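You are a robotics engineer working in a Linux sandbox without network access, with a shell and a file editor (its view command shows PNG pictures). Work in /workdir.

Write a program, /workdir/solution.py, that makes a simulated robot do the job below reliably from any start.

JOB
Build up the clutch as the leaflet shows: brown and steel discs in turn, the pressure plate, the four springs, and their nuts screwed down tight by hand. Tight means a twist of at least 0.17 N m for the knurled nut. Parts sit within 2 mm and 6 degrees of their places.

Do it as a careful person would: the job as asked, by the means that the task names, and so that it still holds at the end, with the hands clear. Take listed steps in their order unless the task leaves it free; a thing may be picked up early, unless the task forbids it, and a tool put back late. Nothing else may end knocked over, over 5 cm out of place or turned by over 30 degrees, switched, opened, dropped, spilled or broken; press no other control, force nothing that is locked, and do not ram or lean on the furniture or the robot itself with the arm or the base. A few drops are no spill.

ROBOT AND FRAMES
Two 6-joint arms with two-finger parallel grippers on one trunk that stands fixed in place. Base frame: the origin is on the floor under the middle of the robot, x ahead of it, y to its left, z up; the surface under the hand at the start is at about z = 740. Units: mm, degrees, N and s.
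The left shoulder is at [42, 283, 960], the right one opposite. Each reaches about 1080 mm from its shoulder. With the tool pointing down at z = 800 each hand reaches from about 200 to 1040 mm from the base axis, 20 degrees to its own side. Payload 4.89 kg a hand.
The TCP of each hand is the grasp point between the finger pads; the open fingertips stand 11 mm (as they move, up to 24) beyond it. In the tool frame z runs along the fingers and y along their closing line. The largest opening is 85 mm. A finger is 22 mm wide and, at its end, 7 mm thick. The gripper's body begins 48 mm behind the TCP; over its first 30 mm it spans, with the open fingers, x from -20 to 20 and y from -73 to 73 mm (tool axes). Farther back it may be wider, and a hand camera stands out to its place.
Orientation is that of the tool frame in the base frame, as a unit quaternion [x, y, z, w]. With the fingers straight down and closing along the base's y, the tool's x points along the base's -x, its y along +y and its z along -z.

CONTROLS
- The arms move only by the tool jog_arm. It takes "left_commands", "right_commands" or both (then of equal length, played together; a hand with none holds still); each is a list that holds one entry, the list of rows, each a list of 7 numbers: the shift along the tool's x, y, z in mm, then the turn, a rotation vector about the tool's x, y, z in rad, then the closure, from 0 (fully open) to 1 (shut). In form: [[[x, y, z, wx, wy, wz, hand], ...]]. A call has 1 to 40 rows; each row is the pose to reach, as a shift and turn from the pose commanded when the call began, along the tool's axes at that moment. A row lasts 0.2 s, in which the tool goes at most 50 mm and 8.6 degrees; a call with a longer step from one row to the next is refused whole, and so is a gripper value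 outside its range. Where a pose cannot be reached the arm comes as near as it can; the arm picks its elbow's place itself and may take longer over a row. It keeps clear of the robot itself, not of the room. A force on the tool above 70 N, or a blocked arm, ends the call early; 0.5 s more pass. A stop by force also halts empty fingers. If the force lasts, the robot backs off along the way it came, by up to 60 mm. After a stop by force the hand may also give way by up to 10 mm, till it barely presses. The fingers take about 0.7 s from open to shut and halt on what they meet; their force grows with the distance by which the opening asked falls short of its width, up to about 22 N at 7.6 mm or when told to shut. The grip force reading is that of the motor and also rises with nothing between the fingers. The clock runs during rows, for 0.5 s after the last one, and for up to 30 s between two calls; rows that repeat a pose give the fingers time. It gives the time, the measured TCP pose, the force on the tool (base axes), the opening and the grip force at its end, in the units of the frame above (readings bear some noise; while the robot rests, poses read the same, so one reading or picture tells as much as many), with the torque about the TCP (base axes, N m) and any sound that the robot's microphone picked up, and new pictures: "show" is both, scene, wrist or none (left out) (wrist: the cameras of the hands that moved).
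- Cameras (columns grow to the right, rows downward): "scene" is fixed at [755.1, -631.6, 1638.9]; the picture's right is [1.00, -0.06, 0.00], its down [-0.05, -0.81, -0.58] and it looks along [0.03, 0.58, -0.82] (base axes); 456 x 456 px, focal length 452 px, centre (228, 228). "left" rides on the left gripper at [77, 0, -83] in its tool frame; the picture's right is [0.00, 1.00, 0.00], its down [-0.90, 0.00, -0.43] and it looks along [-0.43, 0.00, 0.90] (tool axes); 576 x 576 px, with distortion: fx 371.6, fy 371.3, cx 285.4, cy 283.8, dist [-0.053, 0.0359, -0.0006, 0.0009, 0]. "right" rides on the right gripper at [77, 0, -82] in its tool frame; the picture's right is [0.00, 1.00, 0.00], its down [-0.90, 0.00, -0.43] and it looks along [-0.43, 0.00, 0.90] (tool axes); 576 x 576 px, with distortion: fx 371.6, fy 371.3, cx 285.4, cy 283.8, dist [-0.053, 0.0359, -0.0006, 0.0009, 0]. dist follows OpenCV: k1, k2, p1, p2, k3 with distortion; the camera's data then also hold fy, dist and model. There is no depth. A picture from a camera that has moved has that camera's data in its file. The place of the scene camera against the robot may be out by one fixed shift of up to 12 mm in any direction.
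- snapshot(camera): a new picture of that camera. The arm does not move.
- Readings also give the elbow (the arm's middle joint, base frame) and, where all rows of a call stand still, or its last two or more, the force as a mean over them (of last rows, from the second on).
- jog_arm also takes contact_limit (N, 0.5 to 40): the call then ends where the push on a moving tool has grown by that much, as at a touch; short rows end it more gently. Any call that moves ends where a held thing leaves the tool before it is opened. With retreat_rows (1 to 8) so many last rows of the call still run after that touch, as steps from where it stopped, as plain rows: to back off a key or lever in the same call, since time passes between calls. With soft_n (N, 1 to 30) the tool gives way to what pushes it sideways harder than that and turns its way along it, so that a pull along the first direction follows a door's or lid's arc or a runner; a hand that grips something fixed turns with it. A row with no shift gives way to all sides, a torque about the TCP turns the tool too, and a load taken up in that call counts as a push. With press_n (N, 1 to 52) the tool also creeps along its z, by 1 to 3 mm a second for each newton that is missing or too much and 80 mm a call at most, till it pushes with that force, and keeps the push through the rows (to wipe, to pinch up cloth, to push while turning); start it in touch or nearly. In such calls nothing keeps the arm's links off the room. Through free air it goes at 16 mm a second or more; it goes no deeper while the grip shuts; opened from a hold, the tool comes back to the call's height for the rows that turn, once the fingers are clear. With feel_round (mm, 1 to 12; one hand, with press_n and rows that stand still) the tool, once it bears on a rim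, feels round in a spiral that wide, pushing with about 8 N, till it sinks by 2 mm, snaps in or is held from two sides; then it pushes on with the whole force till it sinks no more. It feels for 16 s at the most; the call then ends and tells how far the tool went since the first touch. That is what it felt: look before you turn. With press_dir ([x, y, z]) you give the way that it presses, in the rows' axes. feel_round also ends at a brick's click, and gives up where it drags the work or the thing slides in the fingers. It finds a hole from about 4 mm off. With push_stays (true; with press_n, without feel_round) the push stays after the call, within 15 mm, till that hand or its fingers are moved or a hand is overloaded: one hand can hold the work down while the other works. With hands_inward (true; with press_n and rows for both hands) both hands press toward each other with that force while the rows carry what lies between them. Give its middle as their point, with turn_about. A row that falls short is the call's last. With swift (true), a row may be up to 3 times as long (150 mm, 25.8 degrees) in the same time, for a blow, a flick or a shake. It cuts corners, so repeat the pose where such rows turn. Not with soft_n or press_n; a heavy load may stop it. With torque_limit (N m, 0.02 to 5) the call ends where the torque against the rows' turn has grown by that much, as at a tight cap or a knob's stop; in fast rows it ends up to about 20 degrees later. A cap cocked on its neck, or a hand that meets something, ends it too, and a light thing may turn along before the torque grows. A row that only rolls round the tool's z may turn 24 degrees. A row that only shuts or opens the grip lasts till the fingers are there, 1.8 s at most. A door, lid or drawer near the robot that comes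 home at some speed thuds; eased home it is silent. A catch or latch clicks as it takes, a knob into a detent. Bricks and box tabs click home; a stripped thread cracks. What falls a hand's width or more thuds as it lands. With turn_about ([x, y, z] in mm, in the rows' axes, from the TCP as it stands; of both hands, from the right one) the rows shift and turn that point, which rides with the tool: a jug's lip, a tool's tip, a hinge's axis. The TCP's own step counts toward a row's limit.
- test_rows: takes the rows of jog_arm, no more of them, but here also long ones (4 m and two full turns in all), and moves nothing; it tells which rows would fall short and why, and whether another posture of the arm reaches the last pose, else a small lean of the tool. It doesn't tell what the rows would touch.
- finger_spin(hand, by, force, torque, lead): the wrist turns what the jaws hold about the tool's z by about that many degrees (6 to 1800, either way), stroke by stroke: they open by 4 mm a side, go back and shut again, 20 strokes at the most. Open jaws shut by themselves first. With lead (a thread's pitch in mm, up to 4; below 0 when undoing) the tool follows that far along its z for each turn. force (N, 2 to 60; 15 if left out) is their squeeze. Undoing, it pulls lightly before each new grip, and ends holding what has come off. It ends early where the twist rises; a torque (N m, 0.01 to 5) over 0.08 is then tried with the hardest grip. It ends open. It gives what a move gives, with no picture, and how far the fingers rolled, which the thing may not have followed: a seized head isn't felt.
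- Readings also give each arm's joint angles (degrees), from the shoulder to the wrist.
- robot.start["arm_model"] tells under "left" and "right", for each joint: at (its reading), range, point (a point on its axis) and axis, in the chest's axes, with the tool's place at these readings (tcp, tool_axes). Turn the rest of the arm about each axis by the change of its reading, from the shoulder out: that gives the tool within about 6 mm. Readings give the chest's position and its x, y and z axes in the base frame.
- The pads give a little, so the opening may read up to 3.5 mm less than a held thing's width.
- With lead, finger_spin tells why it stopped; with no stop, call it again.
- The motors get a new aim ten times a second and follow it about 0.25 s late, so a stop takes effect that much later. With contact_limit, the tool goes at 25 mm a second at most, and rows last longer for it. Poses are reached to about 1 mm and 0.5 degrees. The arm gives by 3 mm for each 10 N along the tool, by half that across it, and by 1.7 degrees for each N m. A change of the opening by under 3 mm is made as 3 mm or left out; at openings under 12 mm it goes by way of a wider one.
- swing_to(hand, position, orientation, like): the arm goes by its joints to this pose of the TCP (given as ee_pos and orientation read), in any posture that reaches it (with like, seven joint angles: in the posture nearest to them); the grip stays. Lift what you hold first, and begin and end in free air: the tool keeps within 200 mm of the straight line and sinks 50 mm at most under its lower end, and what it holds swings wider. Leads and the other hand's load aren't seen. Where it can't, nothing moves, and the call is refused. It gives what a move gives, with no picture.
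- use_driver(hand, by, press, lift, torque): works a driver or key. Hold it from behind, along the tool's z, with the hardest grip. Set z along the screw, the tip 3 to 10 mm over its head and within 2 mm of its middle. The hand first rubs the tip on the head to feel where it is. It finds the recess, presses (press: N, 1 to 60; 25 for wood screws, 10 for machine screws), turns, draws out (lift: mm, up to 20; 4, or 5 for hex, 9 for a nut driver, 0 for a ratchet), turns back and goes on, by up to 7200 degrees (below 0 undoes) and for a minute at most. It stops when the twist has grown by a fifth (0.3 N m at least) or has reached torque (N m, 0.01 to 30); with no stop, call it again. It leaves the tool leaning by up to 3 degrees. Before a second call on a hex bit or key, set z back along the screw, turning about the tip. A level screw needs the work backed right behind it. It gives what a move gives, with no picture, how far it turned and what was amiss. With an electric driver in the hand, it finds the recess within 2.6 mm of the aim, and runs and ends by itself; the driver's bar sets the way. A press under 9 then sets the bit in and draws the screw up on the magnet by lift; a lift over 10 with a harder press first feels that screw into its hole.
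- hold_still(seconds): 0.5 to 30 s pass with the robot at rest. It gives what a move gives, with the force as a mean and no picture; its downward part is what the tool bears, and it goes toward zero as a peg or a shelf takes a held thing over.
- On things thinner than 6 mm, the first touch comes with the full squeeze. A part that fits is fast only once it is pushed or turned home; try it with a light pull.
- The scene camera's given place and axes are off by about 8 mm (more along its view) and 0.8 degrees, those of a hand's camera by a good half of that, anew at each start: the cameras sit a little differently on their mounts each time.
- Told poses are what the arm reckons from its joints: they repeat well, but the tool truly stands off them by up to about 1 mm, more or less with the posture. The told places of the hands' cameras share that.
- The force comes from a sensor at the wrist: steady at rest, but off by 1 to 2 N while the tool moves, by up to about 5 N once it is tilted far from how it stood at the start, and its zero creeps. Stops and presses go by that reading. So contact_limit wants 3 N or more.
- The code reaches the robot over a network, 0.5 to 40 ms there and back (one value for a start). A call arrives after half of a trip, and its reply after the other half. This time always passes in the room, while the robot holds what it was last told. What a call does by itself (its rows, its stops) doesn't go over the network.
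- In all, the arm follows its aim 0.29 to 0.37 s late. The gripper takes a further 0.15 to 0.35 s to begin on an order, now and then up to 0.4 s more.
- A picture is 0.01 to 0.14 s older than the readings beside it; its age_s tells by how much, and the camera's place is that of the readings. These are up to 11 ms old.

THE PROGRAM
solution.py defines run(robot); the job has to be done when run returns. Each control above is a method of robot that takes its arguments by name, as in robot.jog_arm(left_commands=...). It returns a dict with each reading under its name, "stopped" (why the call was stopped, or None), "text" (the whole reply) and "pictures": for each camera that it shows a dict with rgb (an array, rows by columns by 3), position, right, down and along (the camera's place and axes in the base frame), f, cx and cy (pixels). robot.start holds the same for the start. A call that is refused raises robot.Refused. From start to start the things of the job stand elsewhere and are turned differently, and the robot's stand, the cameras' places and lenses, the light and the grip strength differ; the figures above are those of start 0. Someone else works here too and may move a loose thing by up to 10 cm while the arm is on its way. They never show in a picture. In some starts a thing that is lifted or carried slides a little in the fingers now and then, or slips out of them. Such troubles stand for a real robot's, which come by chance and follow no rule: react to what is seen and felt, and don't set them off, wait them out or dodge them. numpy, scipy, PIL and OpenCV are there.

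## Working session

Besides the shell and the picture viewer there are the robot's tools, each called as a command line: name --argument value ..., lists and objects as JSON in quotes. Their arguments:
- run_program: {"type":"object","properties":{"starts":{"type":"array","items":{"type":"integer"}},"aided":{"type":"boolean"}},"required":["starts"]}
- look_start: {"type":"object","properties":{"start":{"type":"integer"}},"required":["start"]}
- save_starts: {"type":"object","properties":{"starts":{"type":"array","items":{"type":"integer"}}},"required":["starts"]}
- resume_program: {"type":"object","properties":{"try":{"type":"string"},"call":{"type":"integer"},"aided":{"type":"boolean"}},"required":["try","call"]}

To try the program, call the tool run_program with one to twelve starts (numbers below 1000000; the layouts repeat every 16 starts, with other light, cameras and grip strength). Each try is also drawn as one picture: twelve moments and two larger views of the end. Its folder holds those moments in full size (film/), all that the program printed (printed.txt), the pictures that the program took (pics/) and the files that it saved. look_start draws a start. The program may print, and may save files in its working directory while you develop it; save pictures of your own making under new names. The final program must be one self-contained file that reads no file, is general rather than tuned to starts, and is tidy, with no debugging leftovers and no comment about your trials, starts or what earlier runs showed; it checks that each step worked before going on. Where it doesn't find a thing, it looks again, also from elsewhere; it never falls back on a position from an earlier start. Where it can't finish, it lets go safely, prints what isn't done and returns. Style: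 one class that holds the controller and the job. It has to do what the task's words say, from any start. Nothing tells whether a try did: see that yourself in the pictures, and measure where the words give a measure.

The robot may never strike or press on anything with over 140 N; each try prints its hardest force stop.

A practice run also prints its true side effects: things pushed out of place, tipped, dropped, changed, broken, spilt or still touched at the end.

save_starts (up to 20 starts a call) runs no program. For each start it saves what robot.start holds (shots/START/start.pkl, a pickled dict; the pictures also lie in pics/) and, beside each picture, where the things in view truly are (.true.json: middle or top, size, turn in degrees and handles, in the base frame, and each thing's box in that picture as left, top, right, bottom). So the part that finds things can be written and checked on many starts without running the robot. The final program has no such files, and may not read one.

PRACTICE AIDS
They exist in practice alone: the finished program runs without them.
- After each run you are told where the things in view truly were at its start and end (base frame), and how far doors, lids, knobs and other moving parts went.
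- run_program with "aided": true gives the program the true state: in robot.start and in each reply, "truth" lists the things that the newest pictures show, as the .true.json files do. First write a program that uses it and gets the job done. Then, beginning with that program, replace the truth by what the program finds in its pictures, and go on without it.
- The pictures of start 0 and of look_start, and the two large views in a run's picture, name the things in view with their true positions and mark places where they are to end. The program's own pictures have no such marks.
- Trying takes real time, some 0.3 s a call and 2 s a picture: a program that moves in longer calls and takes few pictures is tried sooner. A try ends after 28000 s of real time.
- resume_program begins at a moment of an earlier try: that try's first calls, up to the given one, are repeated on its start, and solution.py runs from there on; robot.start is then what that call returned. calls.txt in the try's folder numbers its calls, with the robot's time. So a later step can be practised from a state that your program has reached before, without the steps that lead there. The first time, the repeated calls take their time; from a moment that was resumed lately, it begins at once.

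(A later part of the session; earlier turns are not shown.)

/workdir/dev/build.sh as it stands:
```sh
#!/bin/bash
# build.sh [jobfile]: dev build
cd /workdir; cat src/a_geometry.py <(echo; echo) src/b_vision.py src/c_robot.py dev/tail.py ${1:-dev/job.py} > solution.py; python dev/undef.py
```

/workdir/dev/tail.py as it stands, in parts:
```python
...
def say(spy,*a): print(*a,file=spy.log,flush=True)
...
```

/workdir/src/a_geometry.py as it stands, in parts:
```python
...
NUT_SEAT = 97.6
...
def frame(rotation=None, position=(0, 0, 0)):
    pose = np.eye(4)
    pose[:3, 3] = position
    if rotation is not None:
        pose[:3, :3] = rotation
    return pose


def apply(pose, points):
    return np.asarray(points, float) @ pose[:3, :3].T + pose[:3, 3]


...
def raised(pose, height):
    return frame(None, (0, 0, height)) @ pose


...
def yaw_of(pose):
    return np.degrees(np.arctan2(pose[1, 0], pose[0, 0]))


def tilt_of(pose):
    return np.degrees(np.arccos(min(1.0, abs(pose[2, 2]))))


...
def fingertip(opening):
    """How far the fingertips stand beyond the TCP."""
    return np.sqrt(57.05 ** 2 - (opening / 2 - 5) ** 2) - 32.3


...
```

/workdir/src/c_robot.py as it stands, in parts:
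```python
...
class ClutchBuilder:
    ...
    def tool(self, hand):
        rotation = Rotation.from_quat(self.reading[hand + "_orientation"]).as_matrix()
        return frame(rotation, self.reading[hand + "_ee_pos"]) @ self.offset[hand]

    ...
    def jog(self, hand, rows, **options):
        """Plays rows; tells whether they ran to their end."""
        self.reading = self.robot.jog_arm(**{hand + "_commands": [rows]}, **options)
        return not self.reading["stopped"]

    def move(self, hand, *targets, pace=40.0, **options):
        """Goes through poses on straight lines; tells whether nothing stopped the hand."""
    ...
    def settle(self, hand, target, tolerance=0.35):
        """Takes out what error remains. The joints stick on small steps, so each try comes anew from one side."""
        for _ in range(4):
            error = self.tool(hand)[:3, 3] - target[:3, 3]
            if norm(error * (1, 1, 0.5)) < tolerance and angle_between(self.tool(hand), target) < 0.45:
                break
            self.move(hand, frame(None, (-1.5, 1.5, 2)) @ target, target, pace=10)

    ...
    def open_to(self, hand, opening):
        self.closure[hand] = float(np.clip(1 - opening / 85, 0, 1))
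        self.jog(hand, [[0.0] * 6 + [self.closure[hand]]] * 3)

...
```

run_program --starts '[32,33,34,35,36,37,38,39,40,41,42,43]'

```text
start 32: the program ran to its end; ended at 1671 s after 474 calls; force stops 0; side effects: none; picture: runs/020_start32/film.png
truly, at the start (base frame, mm): lined friction disc middle [680.0, 290.0, 753.0], turned -82.0 degrees; plain steel disc middle [704.0, 505.0, 753.0], turned -73.0 degrees; lined friction disc middle [923.0, -96.0, 749.0], turned -102.0 degrees; plain steel disc middle [886.0, 297.0, 753.0], turned -86.0 degrees; lined friction disc middle [886.0, 475.0, 754.0], turned -73.0 degrees; pressure plate middle [952.0, -358.0, 755.0], turned 15.0 degrees; coil spring middle [742.0, -59.0, 754.0], turned -112.0 degrees; coil spring middle [697.0, -55.0, 754.0], turned -37.0 degrees; coil spring middle [798.0, -108.0, 754.0], turned 113.0 degrees; coil spring middle [860.0, -238.0, 754.0], turned -132.0 degrees; knurled nut middle [729.0, 17.0, 746.0], turned 118.0 degrees; knurled nut middle [605.0, -85.0, 746.0], turned 155.0 degrees; knurled nut middle [769.0, -159.0, 746.0], turned 31.0 degrees; knurled nut middle [711.0, -302.0, 746.0], turned -149.0 degrees
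truly, at the end (base frame, mm): lined friction disc middle [830.0, 100.0, 793.0], turned -60.0 degrees; plain steel disc middle [830.0, 100.0, 796.0], turned -90.0 degrees; lined friction disc middle [830.0, 100.0, 798.0], turned -150.0 degrees; lined friction disc middle [830.0, 100.0, 788.0], turned -90.0 degrees; pressure plate middle [831.0, 100.0, 815.0], turned 90.0 degrees; coil spring middle [855.0, 124.0, 824.0], turned -89.0 degrees; coil spring middle [855.0, 74.0, 824.0], turned -38.0 degrees; coil spring middle [805.0, 76.0, 824.0], turned 125.0 degrees; coil spring middle [804.0, 125.0, 824.0], turned -84.0 degrees; knurled nut middle [805.0, 75.0, 844.0], turned 115.0 degrees; knurled nut middle [855.0, 75.0, 844.0], turned -168.0 degrees; knurled nut middle [855.0, 124.0, 844.0], turned 84.0 degrees; knurled nut middle [805.0, 124.0, 844.0], turned -94.0 degrees
Nut 1 is down and tight at 0.23 N m.
Nut 2 is down and tight at 0.23 N m.
Nut 3 is down and tight at 0.23 N m.
Nut 4 is down and tight at 0.23 N m.
The clutch is built up.

start 33: the program ran to its end; ended at 1797 s after 512 calls; force stops 0; side effects: none; picture: runs/020_start33/film.png
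truly, at the start (base frame, mm): lined friction disc middle [758.0, 247.0, 754.0], turned -82.0 degrees; plain steel disc middle [758.0, 425.0, 753.0], turned -70.0 degrees; lined friction disc middle [942.0, -150.0, 754.0], turned -100.0 degrees; plain steel disc middle [936.0, 247.0, 753.0], turned -86.0 degrees; lined friction disc middle [936.0, 425.0, 754.0], turned -73.0 degrees; pressure plate middle [969.0, -368.0, 755.0], turned 11.0 degrees; coil spring middle [755.0, -101.0, 754.0], turned -112.0 degrees; coil spring middle [714.0, -129.0, 754.0], turned -90.0 degrees; coil spring middle [817.0, -206.0, 754.0], turned 44.0 degrees; coil spring middle [843.0, -337.0, 754.0], turned 60.0 degrees; knurled nut middle [665.0, -102.0, 746.0], turned -163.0 degrees; knurled nut middle [781.0, -160.0, 746.0], turned -3.0 degrees; knurled nut middle [683.0, -319.0, 746.0], turned -159.0 degrees; knurled nut middle [766.0, -340.0, 746.0], turned -160.0 degrees
truly, at the end (base frame, mm): lined friction disc middle [880.0, 50.0, 793.0], turned -90.0 degrees; plain steel disc middle [880.0, 51.0, 796.0], turned -150.0 degrees; lined friction disc middle [880.0, 50.0, 798.0], turned -60.0 degrees; lined friction disc middle [880.0, 50.0, 788.0], turned -60.0 degrees; pressure plate middle [880.0, 50.0, 815.0], turned 90.0 degrees; coil spring middle [904.0, 75.0, 824.0], turned -88.0 degrees; coil spring middle [905.0, 25.0, 824.0], turned -76.0 degrees; coil spring middle [855.0, 26.0, 824.0], turned 81.0 degrees; coil spring middle [855.0, 75.0, 824.0], turned -59.0 degrees; knurled nut middle [905.0, 75.0, 844.0], turned -130.0 degrees; knurled nut middle [905.0, 25.0, 844.0], turned 34.0 degrees; knurled nut middle [855.0, 25.0, 844.0], turned -100.0 degrees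; knurled nut middle [855.0, 75.0, 844.0], turned -103.0 degrees
Nut 1 is down and tight at 0.205 N m.
Nut 2 is down and tight at 0.205 N m.
Nut 3 is down and tight at 0.205 N m.
Nut 4 is down and tight at 0.205 N m.
The clutch is built up.

start 34: the program ran to its end; ended at 1960 s after 457 calls; force stops 0; side effects: none; picture: runs/020_start34/film.png
truly, at the start (base frame, mm): lined friction disc middle [708.0, 297.0, 754.0], turned -82.0 degrees; plain steel disc middle [680.0, 481.0, 752.0], turned -70.0 degrees; lined friction disc middle [882.0, -103.0, 754.0], turned -102.0 degrees; plain steel disc middle [886.0, 297.0, 753.0], turned -86.0 degrees; lined friction disc middle [886.0, 475.0, 754.0], turned -73.0 degrees; pressure plate middle [875.0, -421.0, 755.0], turned 119.0 degrees; coil spring middle [710.0, 90.0, 754.0], turned -102.0 degrees; coil spring middle [629.0, -22.0, 754.0], turned -142.0 degrees; coil spring middle [708.0, -78.0, 754.0], turned 37.0 degrees; coil spring middle [809.0, -257.0, 754.0], turned -126.0 degrees; knurled nut middle [737.0, -174.0, 746.0], turned 65.0 degrees; knurled nut middle [637.0, -206.0, 746.0], turned -14.0 degrees; knurled nut middle [661.0, -159.0, 746.0], turned -96.0 degrees; knurled nut middle [750.0, -231.0, 746.0], turned 16.0 degrees
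truly, at the end (base frame, mm): lined friction disc middle [830.0, 99.0, 793.0], turned -90.0 degrees; plain steel disc middle [830.0, 100.0, 796.0], turned -120.0 degrees; lined friction disc middle [830.0, 100.0, 798.0], turned 0.0 degrees; lined friction disc middle [830.0, 100.0, 788.0], turned -90.0 degrees; pressure plate middle [831.0, 100.0, 815.0], turned 180.0 degrees; coil spring middle [855.0, 74.0, 824.0], turned -95.0 degrees; coil spring middle [806.0, 75.0, 824.0], turned -134.0 degrees; coil spring middle [855.0, 124.0, 824.0], turned 58.0 degrees; coil spring middle [806.0, 124.0, 824.0], turned -75.0 degrees; knurled nut middle [855.0, 75.0, 844.0], turned 106.0 degrees; knurled nut middle [855.0, 124.0, 844.0], turned 10.0 degrees; knurled nut middle [805.0, 75.0, 844.0], turned -68.0 degrees; knurled nut middle [805.0, 124.0, 844.0], turned 64.0 degrees
Nut 1 is down and tight at 0.26 N m.
Nut 2 is down and tight at 0.26 N m.
Nut 3 is down and tight at 0.185 N m.
Nut 4 is down and tight at 0.185 N m.
The clutch is built up.

start 35: the program ran to its end; ended at 1693 s after 484 calls; force stops 0; side effects: none; picture: runs/020_start35/film.png
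truly, at the start (base frame, mm): lined friction disc middle [708.0, 247.0, 754.0], turned -82.0 degrees; plain steel disc middle [708.0, 425.0, 753.0], turned -70.0 degrees; lined friction disc middle [886.0, -147.0, 754.0], turned -101.0 degrees; plain steel disc middle [886.0, 247.0, 753.0], turned -86.0 degrees; lined friction disc middle [925.0, 463.0, 750.0], turned -69.0 degrees; pressure plate middle [885.0, -384.0, 755.0], turned -22.0 degrees; coil spring middle [632.0, -62.0, 754.0], turned -137.0 degrees; coil spring middle [627.0, -139.0, 754.0], turned 70.0 degrees; coil spring middle [715.0, -214.0, 754.0], turned 53.0 degrees; coil spring middle [733.0, -412.0, 754.0], turned 123.0 degrees; knurled nut middle [705.0, -152.0, 746.0], turned -80.0 degrees; knurled nut middle [605.0, -190.0, 746.0], turned 105.0 degrees; knurled nut middle [748.0, -323.0, 746.0], turned -37.0 degrees; knurled nut middle [619.0, -373.0, 746.0], turned -119.0 degrees
truly, at the end (base frame, mm): lined friction disc middle [830.0, 50.0, 793.0], turned -90.0 degrees; plain steel disc middle [830.0, 50.0, 796.0], turned -150.0 degrees; lined friction disc middle [830.0, 50.0, 798.0], turned -150.0 degrees; lined friction disc middle [830.0, 49.0, 788.0], turned -90.0 degrees; pressure plate middle [830.0, 50.0, 815.0], turned 0.0 degrees; coil spring middle [854.0, 25.0, 824.0], turned -45.0 degrees; coil spring middle [855.0, 75.0, 824.0], turned 90.0 degrees; coil spring middle [805.0, 25.0, 824.0], turned 59.0 degrees; coil spring middle [805.0, 74.0, 824.0], turned 170.0 degrees; knurled nut middle [855.0, 25.0, 844.0], turned -43.0 degrees; knurled nut middle [855.0, 74.0, 844.0], turned 144.0 degrees; knurled nut middle [805.0, 74.0, 844.0], turned 21.0 degrees;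 knurled nut middle [805.0, 25.0, 844.0], turned -59.0 degrees
Nut 1 is down and tight at 0.23 N m.
Nut 2 is down and tight at 0.23 N m.
Nut 3 is down and tight at 0.205 N m.
Nut 4 is down and tight at 0.205 N m.
The clutch is built up.

start 36: the program ran to its end; ended at 1576 s after 463 calls; force stops 0; side effects: none; picture: runs/020_start36/film.png
truly, at the start (base frame, mm): lined friction disc middle [758.0, 347.0, 754.0], turned -82.0 degrees; plain steel disc middle [758.0, 530.0, 753.0], turned -70.0 degrees; lined friction disc middle [942.0, -52.0, 754.0], turned -104.0 degrees; plain steel disc middle [936.0, 347.0, 753.0], turned -86.0 degrees; lined friction disc middle [936.0, 525.0, 754.0], turned -73.0 degrees; pressure plate middle [969.0, -337.0, 755.0], turned -175.0 degrees; coil spring middle [799.0, 15.0, 754.0], turned -173.0 degrees; coil spring middle [779.0, -91.0, 754.0], turned -36.0 degrees; coil spring middle [740.0, -208.0, 754.0], turned -166.0 degrees; coil spring middle [778.0, -309.0, 754.0], turned -163.0 degrees; knurled nut middle [718.0, 143.0, 746.0], turned 119.0 degrees; knurled nut middle [755.0, -17.0, 746.0], turned -66.0 degrees; knurled nut middle [809.0, -191.0, 746.0], turned 76.0 degrees; knurled nut middle [734.0, -150.0, 746.0], turned -29.0 degrees
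truly, at the end (base frame, mm): lined friction disc middle [880.0, 150.0, 793.0], turned -90.0 degrees; lined friction disc middle [880.0, 150.0, 798.0], turned -180.0 degrees; lined friction disc middle [880.0, 150.0, 788.0], turned -90.0 degrees; pressure plate middle [881.0, 150.0, 815.0], turned -90.0 degrees; coil spring middle [906.0, 174.0, 824.0], turned -163.0 degrees; coil spring middle [905.0, 125.0, 824.0], turned -110.0 degrees; coil spring middle [856.0, 125.0, 824.0], turned -147.0 degrees; coil spring middle [856.0, 174.0, 824.0], turned -111.0 degrees; knurled nut middle [905.0, 174.0, 844.0], turned 145.0 degrees; knurled nut middle [855.0, 125.0, 844.0], turned -36.0 degrees; knurled nut middle [855.0, 174.0, 844.0], turned 126.0 degrees; knurled nut middle [905.0, 125.0, 844.0], turned 38.0 degrees
Nut 1 is down and tight at 0.26 N m.
Nut 2 is down and tight at 0.26 N m.
Nut 3 is down and tight at 0.26 N m.
Nut 4 is down and tight at 0.26 N m.
The clutch is built up.

start 37: the program ran to its end; ended at 1852 s after 561 calls; force stops 0; side effects: none; picture: runs/020_start37/film.png
truly, at the start (base frame, mm): lined friction disc middle [758.0, 247.0, 754.0], turned -82.0 degrees; plain steel disc middle [758.0, 425.0, 753.0], turned -70.0 degrees; lined friction disc middle [936.0, -147.0, 754.0], turned -101.0 degrees; plain steel disc middle [936.0, 247.0, 753.0], turned -86.0 degrees; lined friction disc middle [936.0, 425.0, 754.0], turned -73.0 degrees; pressure plate middle [933.0, -377.0, 755.0], turned -177.0 degrees; coil spring middle [658.0, -47.0, 754.0], turned 135.0 degrees; coil spring middle [789.0, -190.0, 754.0], turned 87.0 degrees; coil spring middle [772.0, -280.0, 754.0], turned 56.0 degrees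; coil spring middle [775.0, -396.0, 754.0], turned -138.0 degrees; knurled nut middle [772.0, -100.0, 746.0], turned -137.0 degrees; knurled nut middle [740.0, -163.0, 746.0], turned 148.0 degrees; knurled nut middle [672.0, -307.0, 746.0], turned 118.0 degrees; knurled nut middle [707.0, -397.0, 746.0], turned 92.0 degrees
truly, at the end (base frame, mm): lined friction disc middle [880.0, 50.0, 793.0], turned -60.0 degrees; plain steel disc middle [880.0, 50.0, 796.0], turned -150.0 degrees; lined friction disc middle [880.0, 50.0, 798.0], turned -60.0 degrees; lined friction disc middle [880.0, 49.0, 788.0], turned -90.0 degrees; pressure plate middle [880.0, 49.0, 815.0], turned -90.0 degrees; coil spring middle [904.0, 24.0, 824.0], turned -58.0 degrees; coil spring middle [905.0, 74.0, 824.0], turned 109.0 degrees; coil spring middle [855.0, 25.0, 824.0], turned 97.0 degrees; coil spring middle [855.0, 74.0, 824.0], turned -105.0 degrees; knurled nut middle [905.0, 74.0, 844.0], turned -104.0 degrees; knurled nut middle [905.0, 25.0, 844.0], turned -163.0 degrees; knurled nut middle [855.0, 25.0, 844.0], turned 162.0 degrees; knurled nut middle [855.0, 74.0, 844.0], turned 140.0 degrees
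Nut 1 is down and tight at 0.23 N m.
Nut 2 is down and tight at 0.205 N m.
Nut 3 is down and tight at 0.205 N m.
Nut 4 is down and tight at 0.205 N m.
The clutch is built up.

start 38: the program ran to its end; ended at 1412 s after 455 calls; force stops 0; side effects: none; picture: runs/020_start38/film.png
truly, at the start (base frame, mm): lined friction disc middle [708.0, 297.0, 754.0], turned -82.0 degrees; plain steel disc middle [708.0, 475.0, 753.0], turned -70.0 degrees; lined friction disc middle [886.0, -97.0, 754.0], turned -101.0 degrees; plain steel disc middle [886.0, 297.0, 753.0], turned -86.0 degrees; lined friction disc middle [886.0, 475.0, 754.0], turned -73.0 degrees; pressure plate middle [920.0, -287.0, 755.0], turned 99.0 degrees; coil spring middle [657.0, 22.0, 754.0], turned -96.0 degrees; coil spring middle [768.0, -63.0, 754.0], turned -14.0 degrees; coil spring middle [648.0, -100.0, 754.0], turned 68.0 degrees; coil spring middle [748.0, -248.0, 754.0], turned 173.0 degrees; knurled nut middle [722.0, -36.0, 746.0], turned 165.0 degrees; knurled nut middle [660.0, -32.0, 746.0], turned 159.0 degrees; knurled nut middle [796.0, -229.0, 746.0], turned 46.0 degrees; knurled nut middle [795.0, -371.0, 746.0], turned 22.0 degrees
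truly, at the end (base frame, mm): lined friction disc middle [830.0, 100.0, 793.0], turned -90.0 degrees; plain steel disc middle [830.0, 100.0, 796.0], turned -150.0 degrees; lined friction disc middle [830.0, 100.0, 798.0], turned 0.0 degrees; lined friction disc middle [830.0, 100.0, 788.0], turned -90.0 degrees; pressure plate middle [831.0, 100.0, 815.0], turned -180.0 degrees; coil spring middle [806.0, 75.0, 824.0], turned -94.0 degrees; coil spring middle [856.0, 124.0, 824.0], turned -1.0 degrees; coil spring middle [855.0, 75.0, 824.0], turned 93.0 degrees; coil spring middle [806.0, 125.0, 824.0], turned -162.0 degrees; knurled nut middle [855.0, 124.0, 844.0], turned -167.0 degrees; knurled nut middle [855.0, 75.0, 844.0], turned -167.0 degrees; knurled nut middle [805.0, 75.0, 844.0], turned 103.0 degrees; knurled nut middle [805.0, 124.0, 844.0], turned 73.0 degrees
Nut 1 is down and tight at 0.26 N m.
Nut 2 is down and tight at 0.26 N m.
Nut 3 is down and tight at 0.26 N m.
Nut 4 is down and tight at 0.26 N m.
The clutch is built up.

start 39: the program ran to its end; ended at 1457 s after 502 calls; force stops 0; side effects: none; picture: runs/020_start39/film.png
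truly, at the start (base frame, mm): lined friction disc middle [758.0, 297.0, 754.0], turned -82.0 degrees; plain steel disc middle [758.0, 475.0, 753.0], turned -70.0 degrees; lined friction disc middle [936.0, -97.0, 754.0], turned -101.0 degrees; plain steel disc middle [936.0, 297.0, 753.0], turned -86.0 degrees; lined friction disc middle [936.0, 475.0, 754.0], turned -73.0 degrees; pressure plate middle [906.0, -363.0, 755.0], turned -80.0 degrees; coil spring middle [815.0, -6.0, 754.0], turned -103.0 degrees; coil spring middle [686.0, -78.0, 754.0], turned 125.0 degrees; coil spring middle [885.0, -257.0, 754.0], turned 169.0 degrees; coil spring middle [682.0, -290.0, 754.0], turned -178.0 degrees; knurled nut middle [780.0, 75.0, 746.0], turned -89.0 degrees; knurled nut middle [662.0, -7.0, 746.0], turned -139.0 degrees; knurled nut middle [766.0, -150.0, 746.0], turned -81.0 degrees; knurled nut middle [755.0, -247.0, 746.0], turned -6.0 degrees
truly, at the end (base frame, mm): lined friction disc middle [880.0, 100.0, 793.0], turned -90.0 degrees; plain steel disc middle [880.0, 100.0, 796.0], turned -150.0 degrees; lined friction disc middle [880.0, 99.0, 798.0], turned -180.0 degrees; lined friction disc middle [880.0, 100.0, 788.0], turned -90.0 degrees; pressure plate middle [880.0, 99.0, 815.0], turned 0.0 degrees; coil spring middle [856.0, 76.0, 824.0], turned -46.0 degrees; coil spring middle [904.0, 75.0, 824.0], turned 143.0 degrees; coil spring middle [855.0, 125.0, 824.0], turned -159.0 degrees; coil spring middle [905.0, 124.0, 824.0], turned -147.0 degrees; knurled nut middle [855.0, 124.0, 844.0], turned -83.0 degrees; knurled nut middle [905.0, 124.0, 844.0], turned -116.0 degrees; knurled nut middle [905.0, 75.0, 844.0], turned -30.0 degrees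; knurled nut middle [855.0, 75.0, 844.0], turned 37.0 degrees
Nut 1 is down and tight at 0.26 N m.
Nut 2 is down and tight at 0.26 N m.
Nut 3 is down and tight at 0.26 N m.
Nut 4 is down and tight at 0.26 N m.
The clutch is built up.

start 40: the program ran to its end; ended at 1517 s after 516 calls; force stops 0; side effects: none; picture: runs/020_start40/film.png
truly, at the start (base frame, mm): lined friction disc middle [708.0, 247.0, 754.0], turned -82.0 degrees; plain steel disc middle [708.0, 425.0, 753.0], turned -70.0 degrees; lined friction disc middle [880.0, -146.0, 754.0], turned -106.0 degrees; plain steel disc middle [886.0, 247.0, 753.0], turned -86.0 degrees; lined friction disc middle [886.0, 425.0, 754.0], turned -73.0 degrees; pressure plate middle [985.0, -345.0, 755.0], turned -79.0 degrees; coil spring middle [652.0, 2.0, 754.0], turned -27.0 degrees; coil spring middle [696.0, -59.0, 754.0], turned -33.0 degrees; coil spring middle [807.0, -304.0, 754.0], turned -66.0 degrees; coil spring middle [721.0, -285.0, 754.0], turned 51.0 degrees; knurled nut middle [680.0, -192.0, 746.0], turned -139.0 degrees; knurled nut middle [761.0, -106.0, 746.0], turned -85.0 degrees; knurled nut middle [622.0, -163.0, 746.0], turned -173.0 degrees; knurled nut middle [860.0, -408.0, 746.0], turned 4.0 degrees
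truly, at the end (base frame, mm): lined friction disc middle [830.0, 50.0, 793.0], turned -90.0 degrees; plain steel disc middle [830.0, 49.0, 796.0], turned -150.0 degrees; lined friction disc middle [830.0, 50.0, 798.0], turned -180.0 degrees; lined friction disc middle [830.0, 49.0, 788.0], turned -60.0 degrees; pressure plate middle [831.0, 50.0, 815.0], turned 0.0 degrees; coil spring middle [854.0, 25.0, 824.0], turned -17.0 degrees; coil spring middle [855.0, 75.0, 824.0], turned -20.0 degrees; coil spring middle [806.0, 74.0, 824.0], turned -32.0 degrees; coil spring middle [806.0, 25.0, 824.0], turned 86.0 degrees; knurled nut middle [855.0, 74.0, 844.0], turned -114.0 degrees; knurled nut middle [855.0, 25.0, 844.0], turned -52.0 degrees; knurled nut middle [805.0, 25.0, 844.0], turned -149.0 degrees; knurled nut middle [805.0, 74.0, 844.0], turned 54.0 degrees
Nut 1 is down and tight at 0.26 N m.
Nut 2 is down and tight at 0.26 N m.
Nut 3 is down and tight at 0.26 N m.
Nut 4 is down and tight at 0.26 N m.
The clutch is built up.

start 41: the program ran to its end; ended at 1448 s after 458 calls; force stops 0; side effects: none; picture: runs/020_start41/film.png
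truly, at the start (base frame, mm): lined friction disc middle [758.0, 297.0, 754.0], turned -82.0 degrees; plain steel disc middle [758.0, 475.0, 753.0], turned -70.0 degrees; lined friction disc middle [965.0, -94.0, 753.0], turned -99.0 degrees; plain steel disc middle [936.0, 297.0, 753.0], turned -86.0 degrees; lined friction disc middle [945.0, 477.0, 754.0], turned -75.0 degrees; pressure plate middle [989.0, -299.0, 755.0], turned -60.0 degrees; coil spring middle [802.0, 5.0, 754.0], turned 121.0 degrees; coil spring middle [821.0, -139.0, 754.0], turned -81.0 degrees; coil spring middle [781.0, -96.0, 754.0], turned 42.0 degrees; coil spring middle [773.0, -173.0, 754.0], turned 102.0 degrees; knurled nut middle [676.0, 9.0, 746.0], turned 80.0 degrees; knurled nut middle [733.0, -186.0, 746.0], turned -8.0 degrees; knurled nut middle [736.0, -276.0, 746.0], turned 52.0 degrees; knurled nut middle [663.0, -321.0, 746.0], turned 54.0 degrees
truly, at the end (base frame, mm): lined friction disc middle [880.0, 100.0, 793.0], turned -90.0 degrees; plain steel disc middle [880.0, 100.0, 796.0], turned -150.0 degrees; lined friction disc middle [880.0, 100.0, 798.0], turned 0.0 degrees; plain steel disc middle [880.0, 100.0, 790.0], turned -90.0 degrees; lined friction disc middle [880.0, 100.0, 788.0], turned -90.0 degrees; pressure plate middle [880.0, 100.0, 815.0], turned 0.0 degrees; coil spring middle [855.0, 125.0, 824.0], turned 33.0 degrees; coil spring middle [855.0, 75.0, 824.0], turned -75.0 degrees; coil spring middle [905.0, 75.0, 824.0], turned 55.0 degrees; coil spring middle [904.0, 125.0, 824.0], turned 105.0 degrees; knurled nut middle [905.0, 124.0, 844.0], turned 123.0 degrees; knurled nut middle [905.0, 75.0, 844.0], turned 28.0 degrees; knurled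 nut middle [855.0, 124.0, 844.0], turned 94.0 degrees; knurled nut middle [855.0, 75.0, 844.0], turned 107.0 degrees
Nut 1 is down and tight at 0.26 N m.
Nut 2 is down and tight at 0.26 N m.
Nut 3 is down and tight at 0.26 N m.
Nut 4 is down and tight at 0.26 N m.
The clutch is built up.

start 42: the program ran to its end; ended at 1489 s after 514 calls; force stops 0; side effects: none; picture: runs/020_start42/film.png
truly, at the start (base frame, mm): lined friction disc middle [758.0, 297.0, 754.0], turned -82.0 degrees; plain steel disc middle [729.0, 480.0, 752.0], turned -71.0 degrees; lined friction disc middle [936.0, -97.0, 754.0], turned -101.0 degrees; plain steel disc middle [936.0, 297.0, 753.0], turned -86.0 degrees; lined friction disc middle [936.0, 475.0, 754.0], turned -73.0 degrees; pressure plate middle [925.0, -405.0, 755.0], turned -38.0 degrees; coil spring middle [800.0, -59.0, 754.0], turned -108.0 degrees; coil spring middle [779.0, -113.0, 754.0], turned 14.0 degrees; coil spring middle [818.0, -174.0, 754.0], turned -25.0 degrees; coil spring middle [939.0, -232.0, 754.0], turned -12.0 degrees; knurled nut middle [723.0, 66.0, 746.0], turned -76.0 degrees; knurled nut middle [689.0, 17.0, 746.0], turned 104.0 degrees; knurled nut middle [704.0, -110.0, 746.0], turned -175.0 degrees; knurled nut middle [725.0, -263.0, 746.0], turned -70.0 degrees
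truly, at the end (base frame, mm): lined friction disc middle [880.0, 100.0, 793.0], turned -90.0 degrees; lined friction disc middle [880.0, 100.0, 798.0], turned 150.0 degrees; lined friction disc middle [880.0, 100.0, 788.0], turned -90.0 degrees; pressure plate middle [880.0, 100.0, 815.0], turned 0.0 degrees; coil spring middle [905.0, 123.0, 824.0], turned -7.0 degrees; coil spring middle [905.0, 75.0, 824.0], turned 34.0 degrees; coil spring middle [855.0, 75.0, 824.0], turned 0.0 degrees; coil spring middle [855.0, 124.0, 824.0], turned 24.0 degrees; knurled nut middle [905.0, 75.0, 844.0], turned -35.0 degrees; knurled nut middle [855.0, 75.0, 844.0], turned 130.0 degrees; knurled nut middle [905.0, 124.0, 844.0], turned -122.0 degrees; knurled nut middle [855.0, 124.0, 844.0], turned -32.0 degrees
Nut 1 is down and tight at 0.26 N m.
Nut 2 is down and tight at 0.26 N m.
Nut 3 is down and tight at 0.26 N m.
Nut 4 is down and tight at 0.26 N m.
The clutch is built up.

start 43: the program ran to its end; ended at 1698 s after 454 calls; force stops 0; side effects: none; picture: runs/020_start43/film.png
truly, at the start (base frame, mm): lined friction disc middle [726.0, 340.0, 752.0], turned -80.0 degrees; plain steel disc middle [752.0, 527.0, 753.0], turned -73.0 degrees; lined friction disc middle [936.0, -47.0, 754.0], turned -101.0 degrees; plain steel disc middle [936.0, 347.0, 753.0], turned -86.0 degrees; lined friction disc middle [943.0, 526.0, 754.0], turned -76.0 degrees; pressure plate middle [954.0, -225.0, 755.0], turned -10.0 degrees; coil spring middle [748.0, 133.0, 754.0], turned 93.0 degrees; coil spring middle [709.0, -80.0, 754.0], turned -80.0 degrees; coil spring middle [763.0, -135.0, 754.0], turned 172.0 degrees; coil spring middle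 [796.0, -191.0, 754.0], turned 80.0 degrees; knurled nut middle [695.0, 122.0, 746.0], turned 64.0 degrees; knurled nut middle [690.0, 74.0, 746.0], turned 170.0 degrees; knurled nut middle [663.0, -146.0, 746.0], turned 149.0 degrees; knurled nut middle [782.0, -236.0, 746.0], turned 68.0 degrees
truly, at the end (base frame, mm): lined friction disc middle [880.0, 150.0, 788.0], turned -90.0 degrees; lined friction disc middle [880.0, 150.0, 798.0], turned 180.0 degrees; lined friction disc middle [880.0, 150.0, 793.0], turned -90.0 degrees; pressure plate middle [881.0, 150.0, 815.0], turned 0.0 degrees; coil spring middle [855.0, 125.0, 824.0], turned 90.0 degrees; coil spring middle [905.0, 174.0, 824.0], turned -65.0 degrees; coil spring middle [905.0, 125.0, 824.0], turned -168.0 degrees; coil spring middle [855.0, 175.0, 824.0], turned 98.0 degrees; knurled nut middle [855.0, 125.0, 844.0], turned 100.0 degrees; knurled nut middle [905.0, 174.0, 844.0], turned -110.0 degrees; knurled nut middle [905.0, 125.0, 844.0], turned 178.0 degrees; knurled nut middle [855.0, 174.0, 844.0], turned 144.0 degrees
Nut 1 is down and tight at 0.205 N m.
Nut 2 is down and tight at 0.205 N m.
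Nut 3 is down and tight at 0.185 N m.
Nut 4 is down and tight at 0.185 N m.
The clutch is built up.
```

```bash
cd /workdir; cp solution.py dev/final_v1.py; cp -r src dev/src_v3; cmp solution.py runs/020_start34/solution.py && echo same; for s in 34 43 35 37 32; do echo "== $s"; grep -n finger_spin runs/020_start$s/calls.txt | awk '{printf "%s(%ss) ", $1, $2}' | sed 's/[0-9]*://g'; echo; done; cat runs/020_start34/printed.txt; ls runs/020_start34 runs/020_start34/pics | head -30
```

```text
same
== 34
271(516.5s) 282(585.2s) 285(640.0s) 289(694.8s) 292(775.5s) 295(831.4s) 318(897.0s) 328(965.0s) 331(1020.2s) 335(1090.8s) 338(1138.2s) 344(1178.6s) 368(1245.7s) 382(1318.7s) 385(1372.8s) 388(1406.2s) 391(1480.6s) 395(1554.4s) 398(1639.2s) 401(1668.3s) 406(1690.0s) 433(1760.9s) 443(1829.2s) 446(1884.3s) 449(1913.5s) 453(1952.7s) 
== 43
267(488.8s) 280(560.6s) 283(614.6s) 286(646.5s) 289(730.5s) 292(794.9s) 295(823.1s) 298(852.4s) 323(918.1s) 333(985.0s) 336(1039.2s) 339(1069.4s) 342(1102.5s) 368(1168.1s) 379(1237.1s) 382(1291.7s) 385(1321.0s) 388(1394.2s) 391(1411.0s) 430(1514.0s) 440(1580.8s) 444(1635.9s) 447(1673.7s) 450(1691.5s) 
== 35
296(526.0s) 306(590.6s) 309(643.4s) 313(687.6s) 317(763.4s) 320(845.4s) 340(905.8s) 350(970.8s) 354(1024.1s) 357(1061.3s) 360(1079.7s) 385(1156.1s) 398(1224.6s) 401(1276.7s) 404(1305.1s) 407(1366.8s) 410(1380.6s) 456(1487.4s) 466(1553.6s) 473(1610.6s) 477(1647.9s) 480(1685.6s) 
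== 37
380(728.8s) 390(797.2s) 396(855.7s) 399(886.0s) 402(941.8s) 407(1020.2s) 429(1080.7s) 439(1147.8s) 444(1204.2s) 447(1242.6s) 452(1308.7s) 455(1323.4s) 475(1383.9s) 485(1451.1s) 488(1504.2s) 491(1541.4s) 494(1557.4s) 537(1667.6s) 548(1735.7s) 551(1788.8s) 554(1826.0s) 557(1845.3s) 
== 32
311(548.1s) 322(616.3s) 326(670.3s) 329(722.8s) 332(784.2s) 335(804.5s) 355(863.4s) 367(931.3s) 370(984.2s) 377(1024.9s) 380(1053.8s) 403(1114.0s) 413(1180.1s) 416(1233.0s) 419(1313.4s) 422(1346.1s) 425(1377.9s) 450(1444.3s) 460(1510.1s) 463(1562.9s) 467(1592.5s) 470(1662.5s) 
Nut 1 is down and tight at 0.26 N m.
Nut 2 is down and tight at 0.26 N m.
Nut 3 is down and tight at 0.185 N m.
Nut 4 is down and tight at 0.185 N m.
The clutch is built up.
runs/020_start34:
calls.txt
film
film.png
pics
printed.txt
solution.py

runs/020_start34/pics:
000_left.json
000_left.png
000_right.json
000_right.png
000_scene.json
000_scene.png
003_right.json
003_right.png
006_right.json
006_right.png
010_left.json
010_left.png
012_left.json
012_left.png
015_left.json
015_left.png
017_left.json
017_left.png
020_left.json
020_left.png
022_left.json
```

View /workdir/runs/020_start34/film.png

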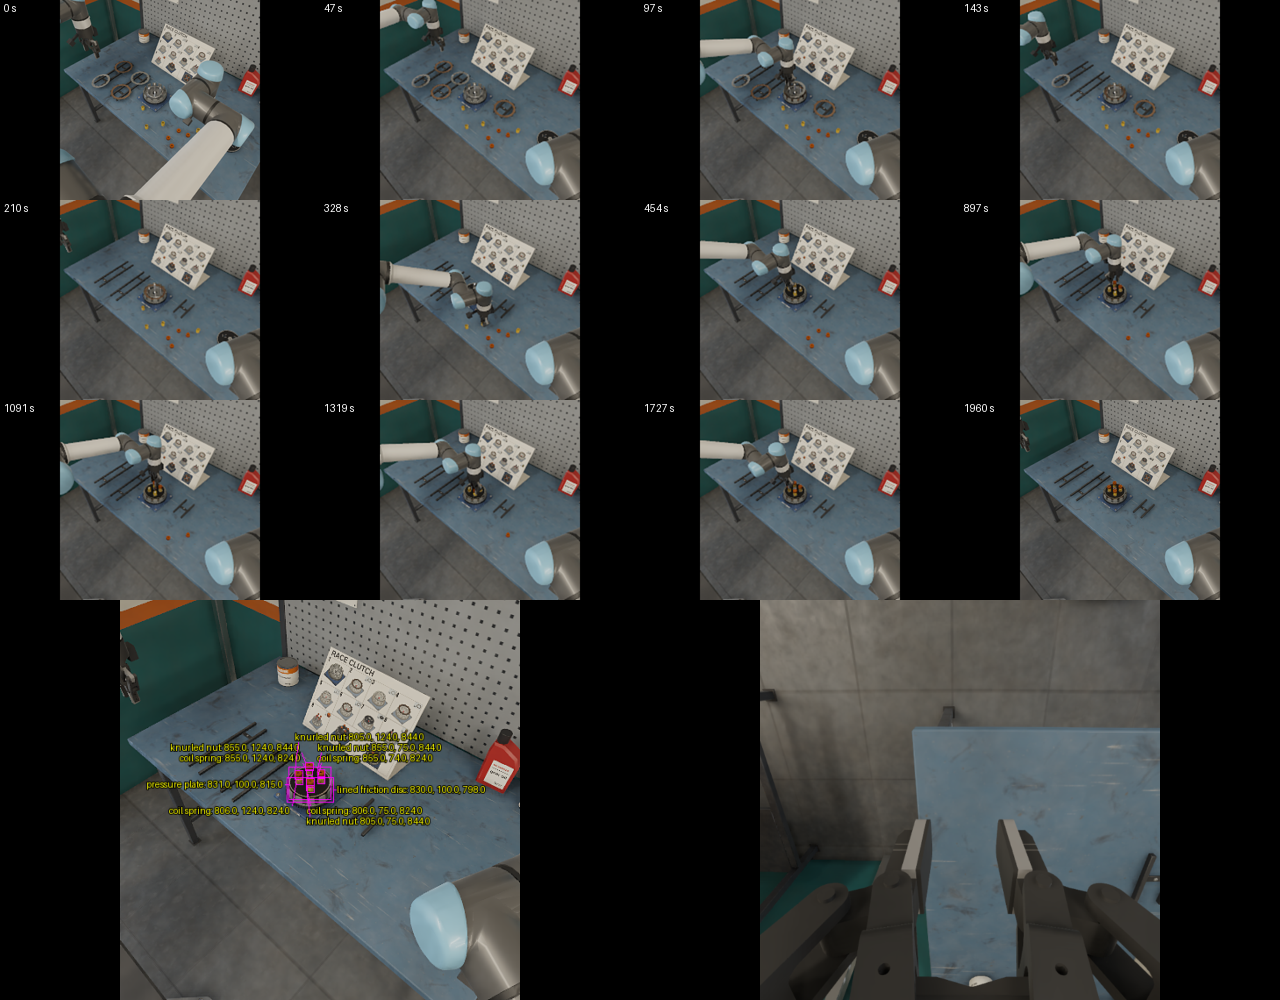

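```bash
cd /workdir; cat > dev/job_tq.py <<'E'
def job(b):
    r=b.robot; h='left'
    def nut():
        T=r.snapshot(camera=h).get('truth'); T=T['things'] if isinstance(T,dict) else T
        t=min([t for t in T if t['name']=='knurled nut'],key=lambda t:norm(np.array(t['centre'])-b.tool(h)[:3,3]))
        say(r,'   NUT',t['centre'],t['yaw']); return t
    t=nut(); P=b.tool(h); b.closure[h]=1-36/85
    lean=tilt_of(P); say(r,'lean',lean)
    tip=apply(P,(0,0,fingertip(24)-7)); 
    G=frame(None,(0,0,740+NUT_SEAT+9.5-tip[2]))@P
    def back():
        b.closure[h]=1-36/85; b.move(h,raised(G,3),G,pace=4,contact_limit=8); b.settle(h,G,0.6)
    for tq in (0.10,0.10,0.14,0.17,0.185,0.185,0.205,0.205,0.23,0.23,0.26,0.26):
        back(); b.reading=r.finger_spin(hand=h,by=720,lead=1.0,force=15,torque=tq); say(r,'   ASK',tq,b.reading['stopped']); nut()
    for sign in (1,1,-1):
        back(); b.open_to(h,0); b.reading=r.hold_still(seconds=1.0)
        for k in range(10):
            b.jog(h,[[0,0,0,0,0,sign*np.radians(3),1.0]]*4); say(r,'   Mz',b.reading[h+'_moment'],yaw_of(b.tool(h)))
            if k%3==0: nut()
        b.open_to(h,36); nut()
E
dev/build.sh dev/job_tq.py
```

```text
(no output)
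```

resume_program --try "020_start43" --call 283 --aided true

```text
start 43: the program ran to its end; ended at 1165 s after 102 calls; force stops 0; side effects: none; picture: runs/021_start43/film.png
truly, at the start (base frame, mm): lined friction disc middle [726.0, 340.0, 752.0], turned -80.0 degrees; plain steel disc middle [752.0, 527.0, 753.0], turned -73.0 degrees; lined friction disc middle [936.0, -47.0, 754.0], turned -101.0 degrees; plain steel disc middle [936.0, 347.0, 753.0], turned -86.0 degrees; lined friction disc middle [943.0, 526.0, 754.0], turned -76.0 degrees; pressure plate middle [954.0, -225.0, 755.0], turned -10.0 degrees; coil spring middle [748.0, 133.0, 754.0], turned 93.0 degrees; coil spring middle [709.0, -80.0, 754.0], turned -80.0 degrees; coil spring middle [763.0, -135.0, 754.0], turned 172.0 degrees; coil spring middle [796.0, -191.0, 754.0], turned 80.0 degrees; knurled nut middle [695.0, 122.0, 746.0], turned 64.0 degrees; knurled nut middle [690.0, 74.0, 746.0], turned 170.0 degrees; knurled nut middle [663.0, -146.0, 746.0], turned 149.0 degrees; knurled nut middle [782.0, -236.0, 746.0], turned 68.0 degrees
truly, at the end (base frame, mm): lined friction disc middle [880.0, 150.0, 788.0], turned -90.0 degrees; lined friction disc middle [880.0, 150.0, 798.0], turned 180.0 degrees; lined friction disc middle [880.0, 150.0, 793.0], turned -90.0 degrees; pressure plate middle [881.0, 150.0, 815.0], turned 0.0 degrees; coil spring middle [855.0, 125.0, 824.0], turned 90.0 degrees; coil spring middle [905.0, 174.0, 824.0], turned -65.0 degrees; coil spring middle [905.0, 125.0, 824.0], turned -168.0 degrees; coil spring middle [855.0, 175.0, 824.0], turned 98.0 degrees; knurled nut middle [695.0, 122.0, 746.0], turned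 64.0 degrees; knurled nut middle [690.0, 74.0, 746.0], turned 170.0 degrees; knurled nut middle [905.0, 125.0, 844.0], turned 172.0 degrees; knurled nut middle [782.0, -236.0, 746.0], turned 68.0 degrees; leaflet middle [1179.0, 51.0, 873.0], turned -88.0 degrees
```

```bash
cd /workdir; cp dev/final_v1.py solution.py; grep -v "settled\|move " runs/021_start43/log.txt | cut -c1-260 | sed -E 's/\[[0-9. ]*\] F/F/; s/\{.*torque.: /tq /' | grep -v "Mz" | head -110
```

```text
   NUT [905.0, 125.0, 845.0] 42.0
lean 0.724752733655493
3  l 0 tq 0.1} t641 F [0.6 0.3 0.9] M [-0.06 0.11 0.02] op 35.6 0.1 the twist at the wrist rose to the torque asked for fingers rolled: 170.0 strokes: 4
   ASK 0.1 the twist at the wrist rose to the torque asked for
   NUT [905.0, 125.0, 845.0] -148.0
6  l 0 tq 0.1} t655 F [0.8 0.6 0.1] M [-0.10 0.11 0.02] op 35.6 0.1 the twist at the wrist rose to the torque asked for fingers rolled: 0.0 strokes: 2
   ASK 0.1 the twist at the wrist rose to the torque asked for
   NUT [905.0, 125.0, 845.0] -144.0
9  l 0 tq 0.14} t670 F [0.6 0.3 0.5] M [-0.07 0.11 0.03] op 35.6 0.1 the twist at the wrist rose to the torque asked for fingers rolled: 18.0 strokes: 2
   ASK 0.14 the twist at the wrist rose to the torque asked for
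   NUT [905.0, 125.0, 844.0] -160.0
12  l 0 tq 0.17} t685 F [0.6 0.2 0.7] M [-0.04 0.09 0.03] op 35.6 0.1 the twist at the wrist rose to the torque asked for fingers rolled: 0.0 strokes: 2
   ASK 0.17 the twist at the wrist rose to the torque asked for
   NUT [905.0, 125.0, 844.0] -167.0
15  l 0 tq 0.185} t702 F [0.6 0.1 0.4] M [-0.01 0.10 0.01] op 36.0 0.1 the twist at the wrist rose to the torque asked for fingers rolled: 43.0 strokes: 2
   ASK 0.185 the twist at the wrist rose to the torque asked for
   NUT [905.0, 125.0, 844.0] -171.0
18  l 0 tq 0.185} t718 F [0.5 0.4 0.7] M [-0.05 0.06 0.01] op 36.8 0.0 the twist at the wrist rose to the torque asked for fingers rolled: 35.0 strokes: 2
   ASK 0.185 the twist at the wrist rose to the torque asked for
   NUT [905.0, 125.0, 844.0] -172.0
21  l 0 tq 0.205} t773 F [0.6 0.6 0.7] M [-0.08 0.10 0.01] op 36.0 0.1 the twist at the wrist rose to the torque asked for fingers rolled: 332.0 strokes: 7
   ASK 0.205 the twist at the wrist rose to the torque asked for
   NUT [905.0, 125.0, 844.0] -177.0
24  l 0 tq 0.205} t837 F [0.9 0.4 0.6] M [-0.07 0.14 0.01] op 36.8 0.1  fingers rolled: 691.0 strokes: 8
   ASK 0.205 None
   NUT [905.0, 125.0, 844.0] -179.0
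28  l 0 tq 0.23} t905 F [0.9 0.5 0.3] M [-0.10 0.15 0.02] op 36.0 0.1  fingers rolled: 500.0 strokes: 7
   ASK 0.23 None
   NUT [905.0, 125.0, 844.0] 178.0
33  l 0 tq 0.23} t987 F [1.5 0.4 0.9] M [-0.08 0.24 0.03] op 36.0 0.1  fingers rolled: 592.0 strokes: 10
   ASK 0.23 None
   NUT [905.0, 125.0, 844.0] 175.0
38  l 0 tq 0.26} t1061 F [0.9 0.0 0.4] M [0.00 0.12 0.02] op 35.6 0.1  fingers rolled: 720.0 strokes: 7
   ASK 0.26 None
   NUT [905.0, 125.0, 844.0] 173.0
41  l 0 tq 0.26} t1093 F [1.1 0.3 0.7] M [-0.06 0.17 0.01] op 36.0 0.1 it turns too hard, or the strokes slip, at about 0.25 N m fingers rolled: 207.0 strokes: 4
   ASK 0.26 it turns too hard, or the strokes slip, at about 0.25 N m
   NUT [905.0, 125.0, 844.0] 172.0
44 open_to l 3  t1098 F [0.7 -0.3 1.2] M [-0.22 0.22 0.07] op 23.7 20.5 
45  l 0 {'seconds': 1.0} t1100 F [0.7 -1.9 0.4] M [-0.07 0.17 0.00] op 23.7 20.7 
46  l 4  t1101 F [1.1 0.2 0.8] M [-0.02 0.13 0.10] op 23.7 20.9 
   NUT [905.0, 125.0, 844.0] 172.0
48  l 4  t1103 F [1.0 0.7 0.7] M [-0.17 0.09 0.13] op 23.7 20.7 
49  l 4  t1104 F [1.0 0.7 0.3] M [-0.20 0.17 0.13] op 23.7 20.8 
50  l 4  t1106 F [0.3 -0.3 1.1] M [-0.07 0.14 0.15] op 23.9 20.6 
   NUT [905.0, 125.0, 844.0] 171.0
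52  l 4  t1107 F [1.8 0.8 0.6] M [-0.11 0.17 0.12] op 23.9 20.5 
53  l 4  t1109 F [0.9 0.3 0.9] M [-0.12 0.16 0.14] op 23.9 20.5 
54  l 4  t1110 F [0.8 0.3 0.6] M [-0.07 0.14 0.07] op 23.9 20.8 
   NUT [905.0, 125.0, 844.0] 171.0
56  l 4  t1112 F [1.0 0.9 0.9] M [-0.10 0.11 0.07] op 23.7 20.7 
57  l 4  t1113 F [0.4 0.9 1.0] M [-0.08 0.05 0.05] op 23.7 20.4 
58  l 4  t1115 F [0.6 0.8 0.5] M [-0.18 0.10 0.11] op 23.7 20.9 
   NUT [905.0, 125.0, 844.0] 171.0
60 open_to l 3  t1117 F [1.0 0.9 0.4] M [-0.16 0.15 0.00] op 35.6 0.1 
   NUT [905.0, 125.0, 844.0] 171.0
66 open_to l 3  t1125 F [0.3 -0.7 0.6] M [0.01 0.10 -0.01] op 23.9 21.0 
67  l 0 {'seconds': 1.0} t1126 F [0.1 -1.6 0.5] M [-0.07 0.10 0.00] op 23.9 21.1 
68  l 4  t1128 F [1.3 0.3 0.5] M [-0.01 0.14 0.10] op 23.7 20.7 
   NUT [905.0, 125.0, 844.0] 171.0
70  l 4  t1129 F [1.0 0.5 0.4] M [-0.09 0.15 0.12] op 23.7 21.0 
71  l 4  t1131 F [0.4 0.3 1.2] M [0.02 0.07 0.14] op 23.7 20.8 
72  l 4  t1132 F [0.2 -0.1 0.9] M [0.02 0.07 0.14] op 23.9 20.1 
   NUT [905.0, 125.0, 844.0] 171.0
74  l 4  t1134 F [1.7 0.8 0.4] M [-0.01 0.12 0.11] op 23.9 20.7 
75  l 4  t1135 F [0.3 -0.2 0.5] M [-0.07 0.06 0.11] op 23.9 20.7 
76  l 4  t1137 F [0.6 0.6 0.6] M [-0.03 0.06 0.04] op 23.9 21.1 
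   NUT [905.0, 125.0, 844.0] 171.0
78  l 4  t1138 F [1.2 1.3 0.4] M [-0.11 0.12 0.02] op 23.7 20.5 
79  l 4  t1140 F [1.5 1.2 0.3] M [-0.14 0.12 0.09] op 23.7 20.9 
80  l 4  t1141 F [0.7 0.4 0.8] M [-0.06 0.13 0.09] op 23.7 20.5 
   NUT [905.0, 125.0, 844.0] 171.0
82 open_to l 3  t1143 F [0.6 0.6 0.5] M [-0.10 0.09 0.04] op 35.6 0.0 
   NUT [905.0, 125.0, 844.0] 171.0
85 open_to l 3  t1147 F [0.9 0.1 0.8] M [-0.18 0.18 0.03] op 23.9 21.2 
86  l 0 {'seconds': 1.0} t1148 F [1.2 0.5 0.8] M [-0.06 0.13 0.01] op 23.9 20.7 
87  l 4  t1150 F [0.9 -0.2 0.6] M [0.05 0.13 -0.06] op 23.9 21.3 
   NUT [905.0, 125.0, 844.0] 171.0
89  l 4  t1151 F [0.7 0.9 1.0] M [-0.22 0.17 0.01] op 23.9 20.3 
90  l 4  t1153 F [0.9 0.8 0.9] M [-0.18 0.14 0.00] op 23.9 21.1 
91  l 4  t1154 F [0.8 0.3 0.7] M [0.03 0.08 -0.03] op 23.7 20.7 
   NUT [905.0, 125.0, 844.0] 171.0
93  l 4  t1156 F [0.7 0.0 1.2] M [0.02 0.09 -0.10] op 23.7 20.2 
94  l 4  t1157 F [0.6 -0.4 0.5] M [-0.10 0.11 -0.10] op 23.7 20.7 
95  l 4  t1159 F [0.0 0.6 1.5] M [-0.16 0.10 -0.04] op 23.7 20.8 
   NUT [905.0, 125.0, 844.0] 172.0
97  l 4  t1160 F [1.2 0.0 0.6] M [0.02 0.09 -0.12] op 23.9 21.0 
98  l 4  t1162 F [0.8 0.8 0.7] M [-0.04 0.10 -0.07] op 23.9 20.2 
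99  l 4  t1163 F [1.1 0.5 0.6] M [-0.05 0.14 0.00] op 23.9 20.9 
   NUT [905.0, 125.0, 844.0] 172.0
101 open_to l 3  t1165 F [0.6 0.7 0.5] M [-0.12 0.09 0.03] op 36.0 0.0 
   NUT [905.0, 125.0, 844.0] 172.0
== MARK 102 end
```

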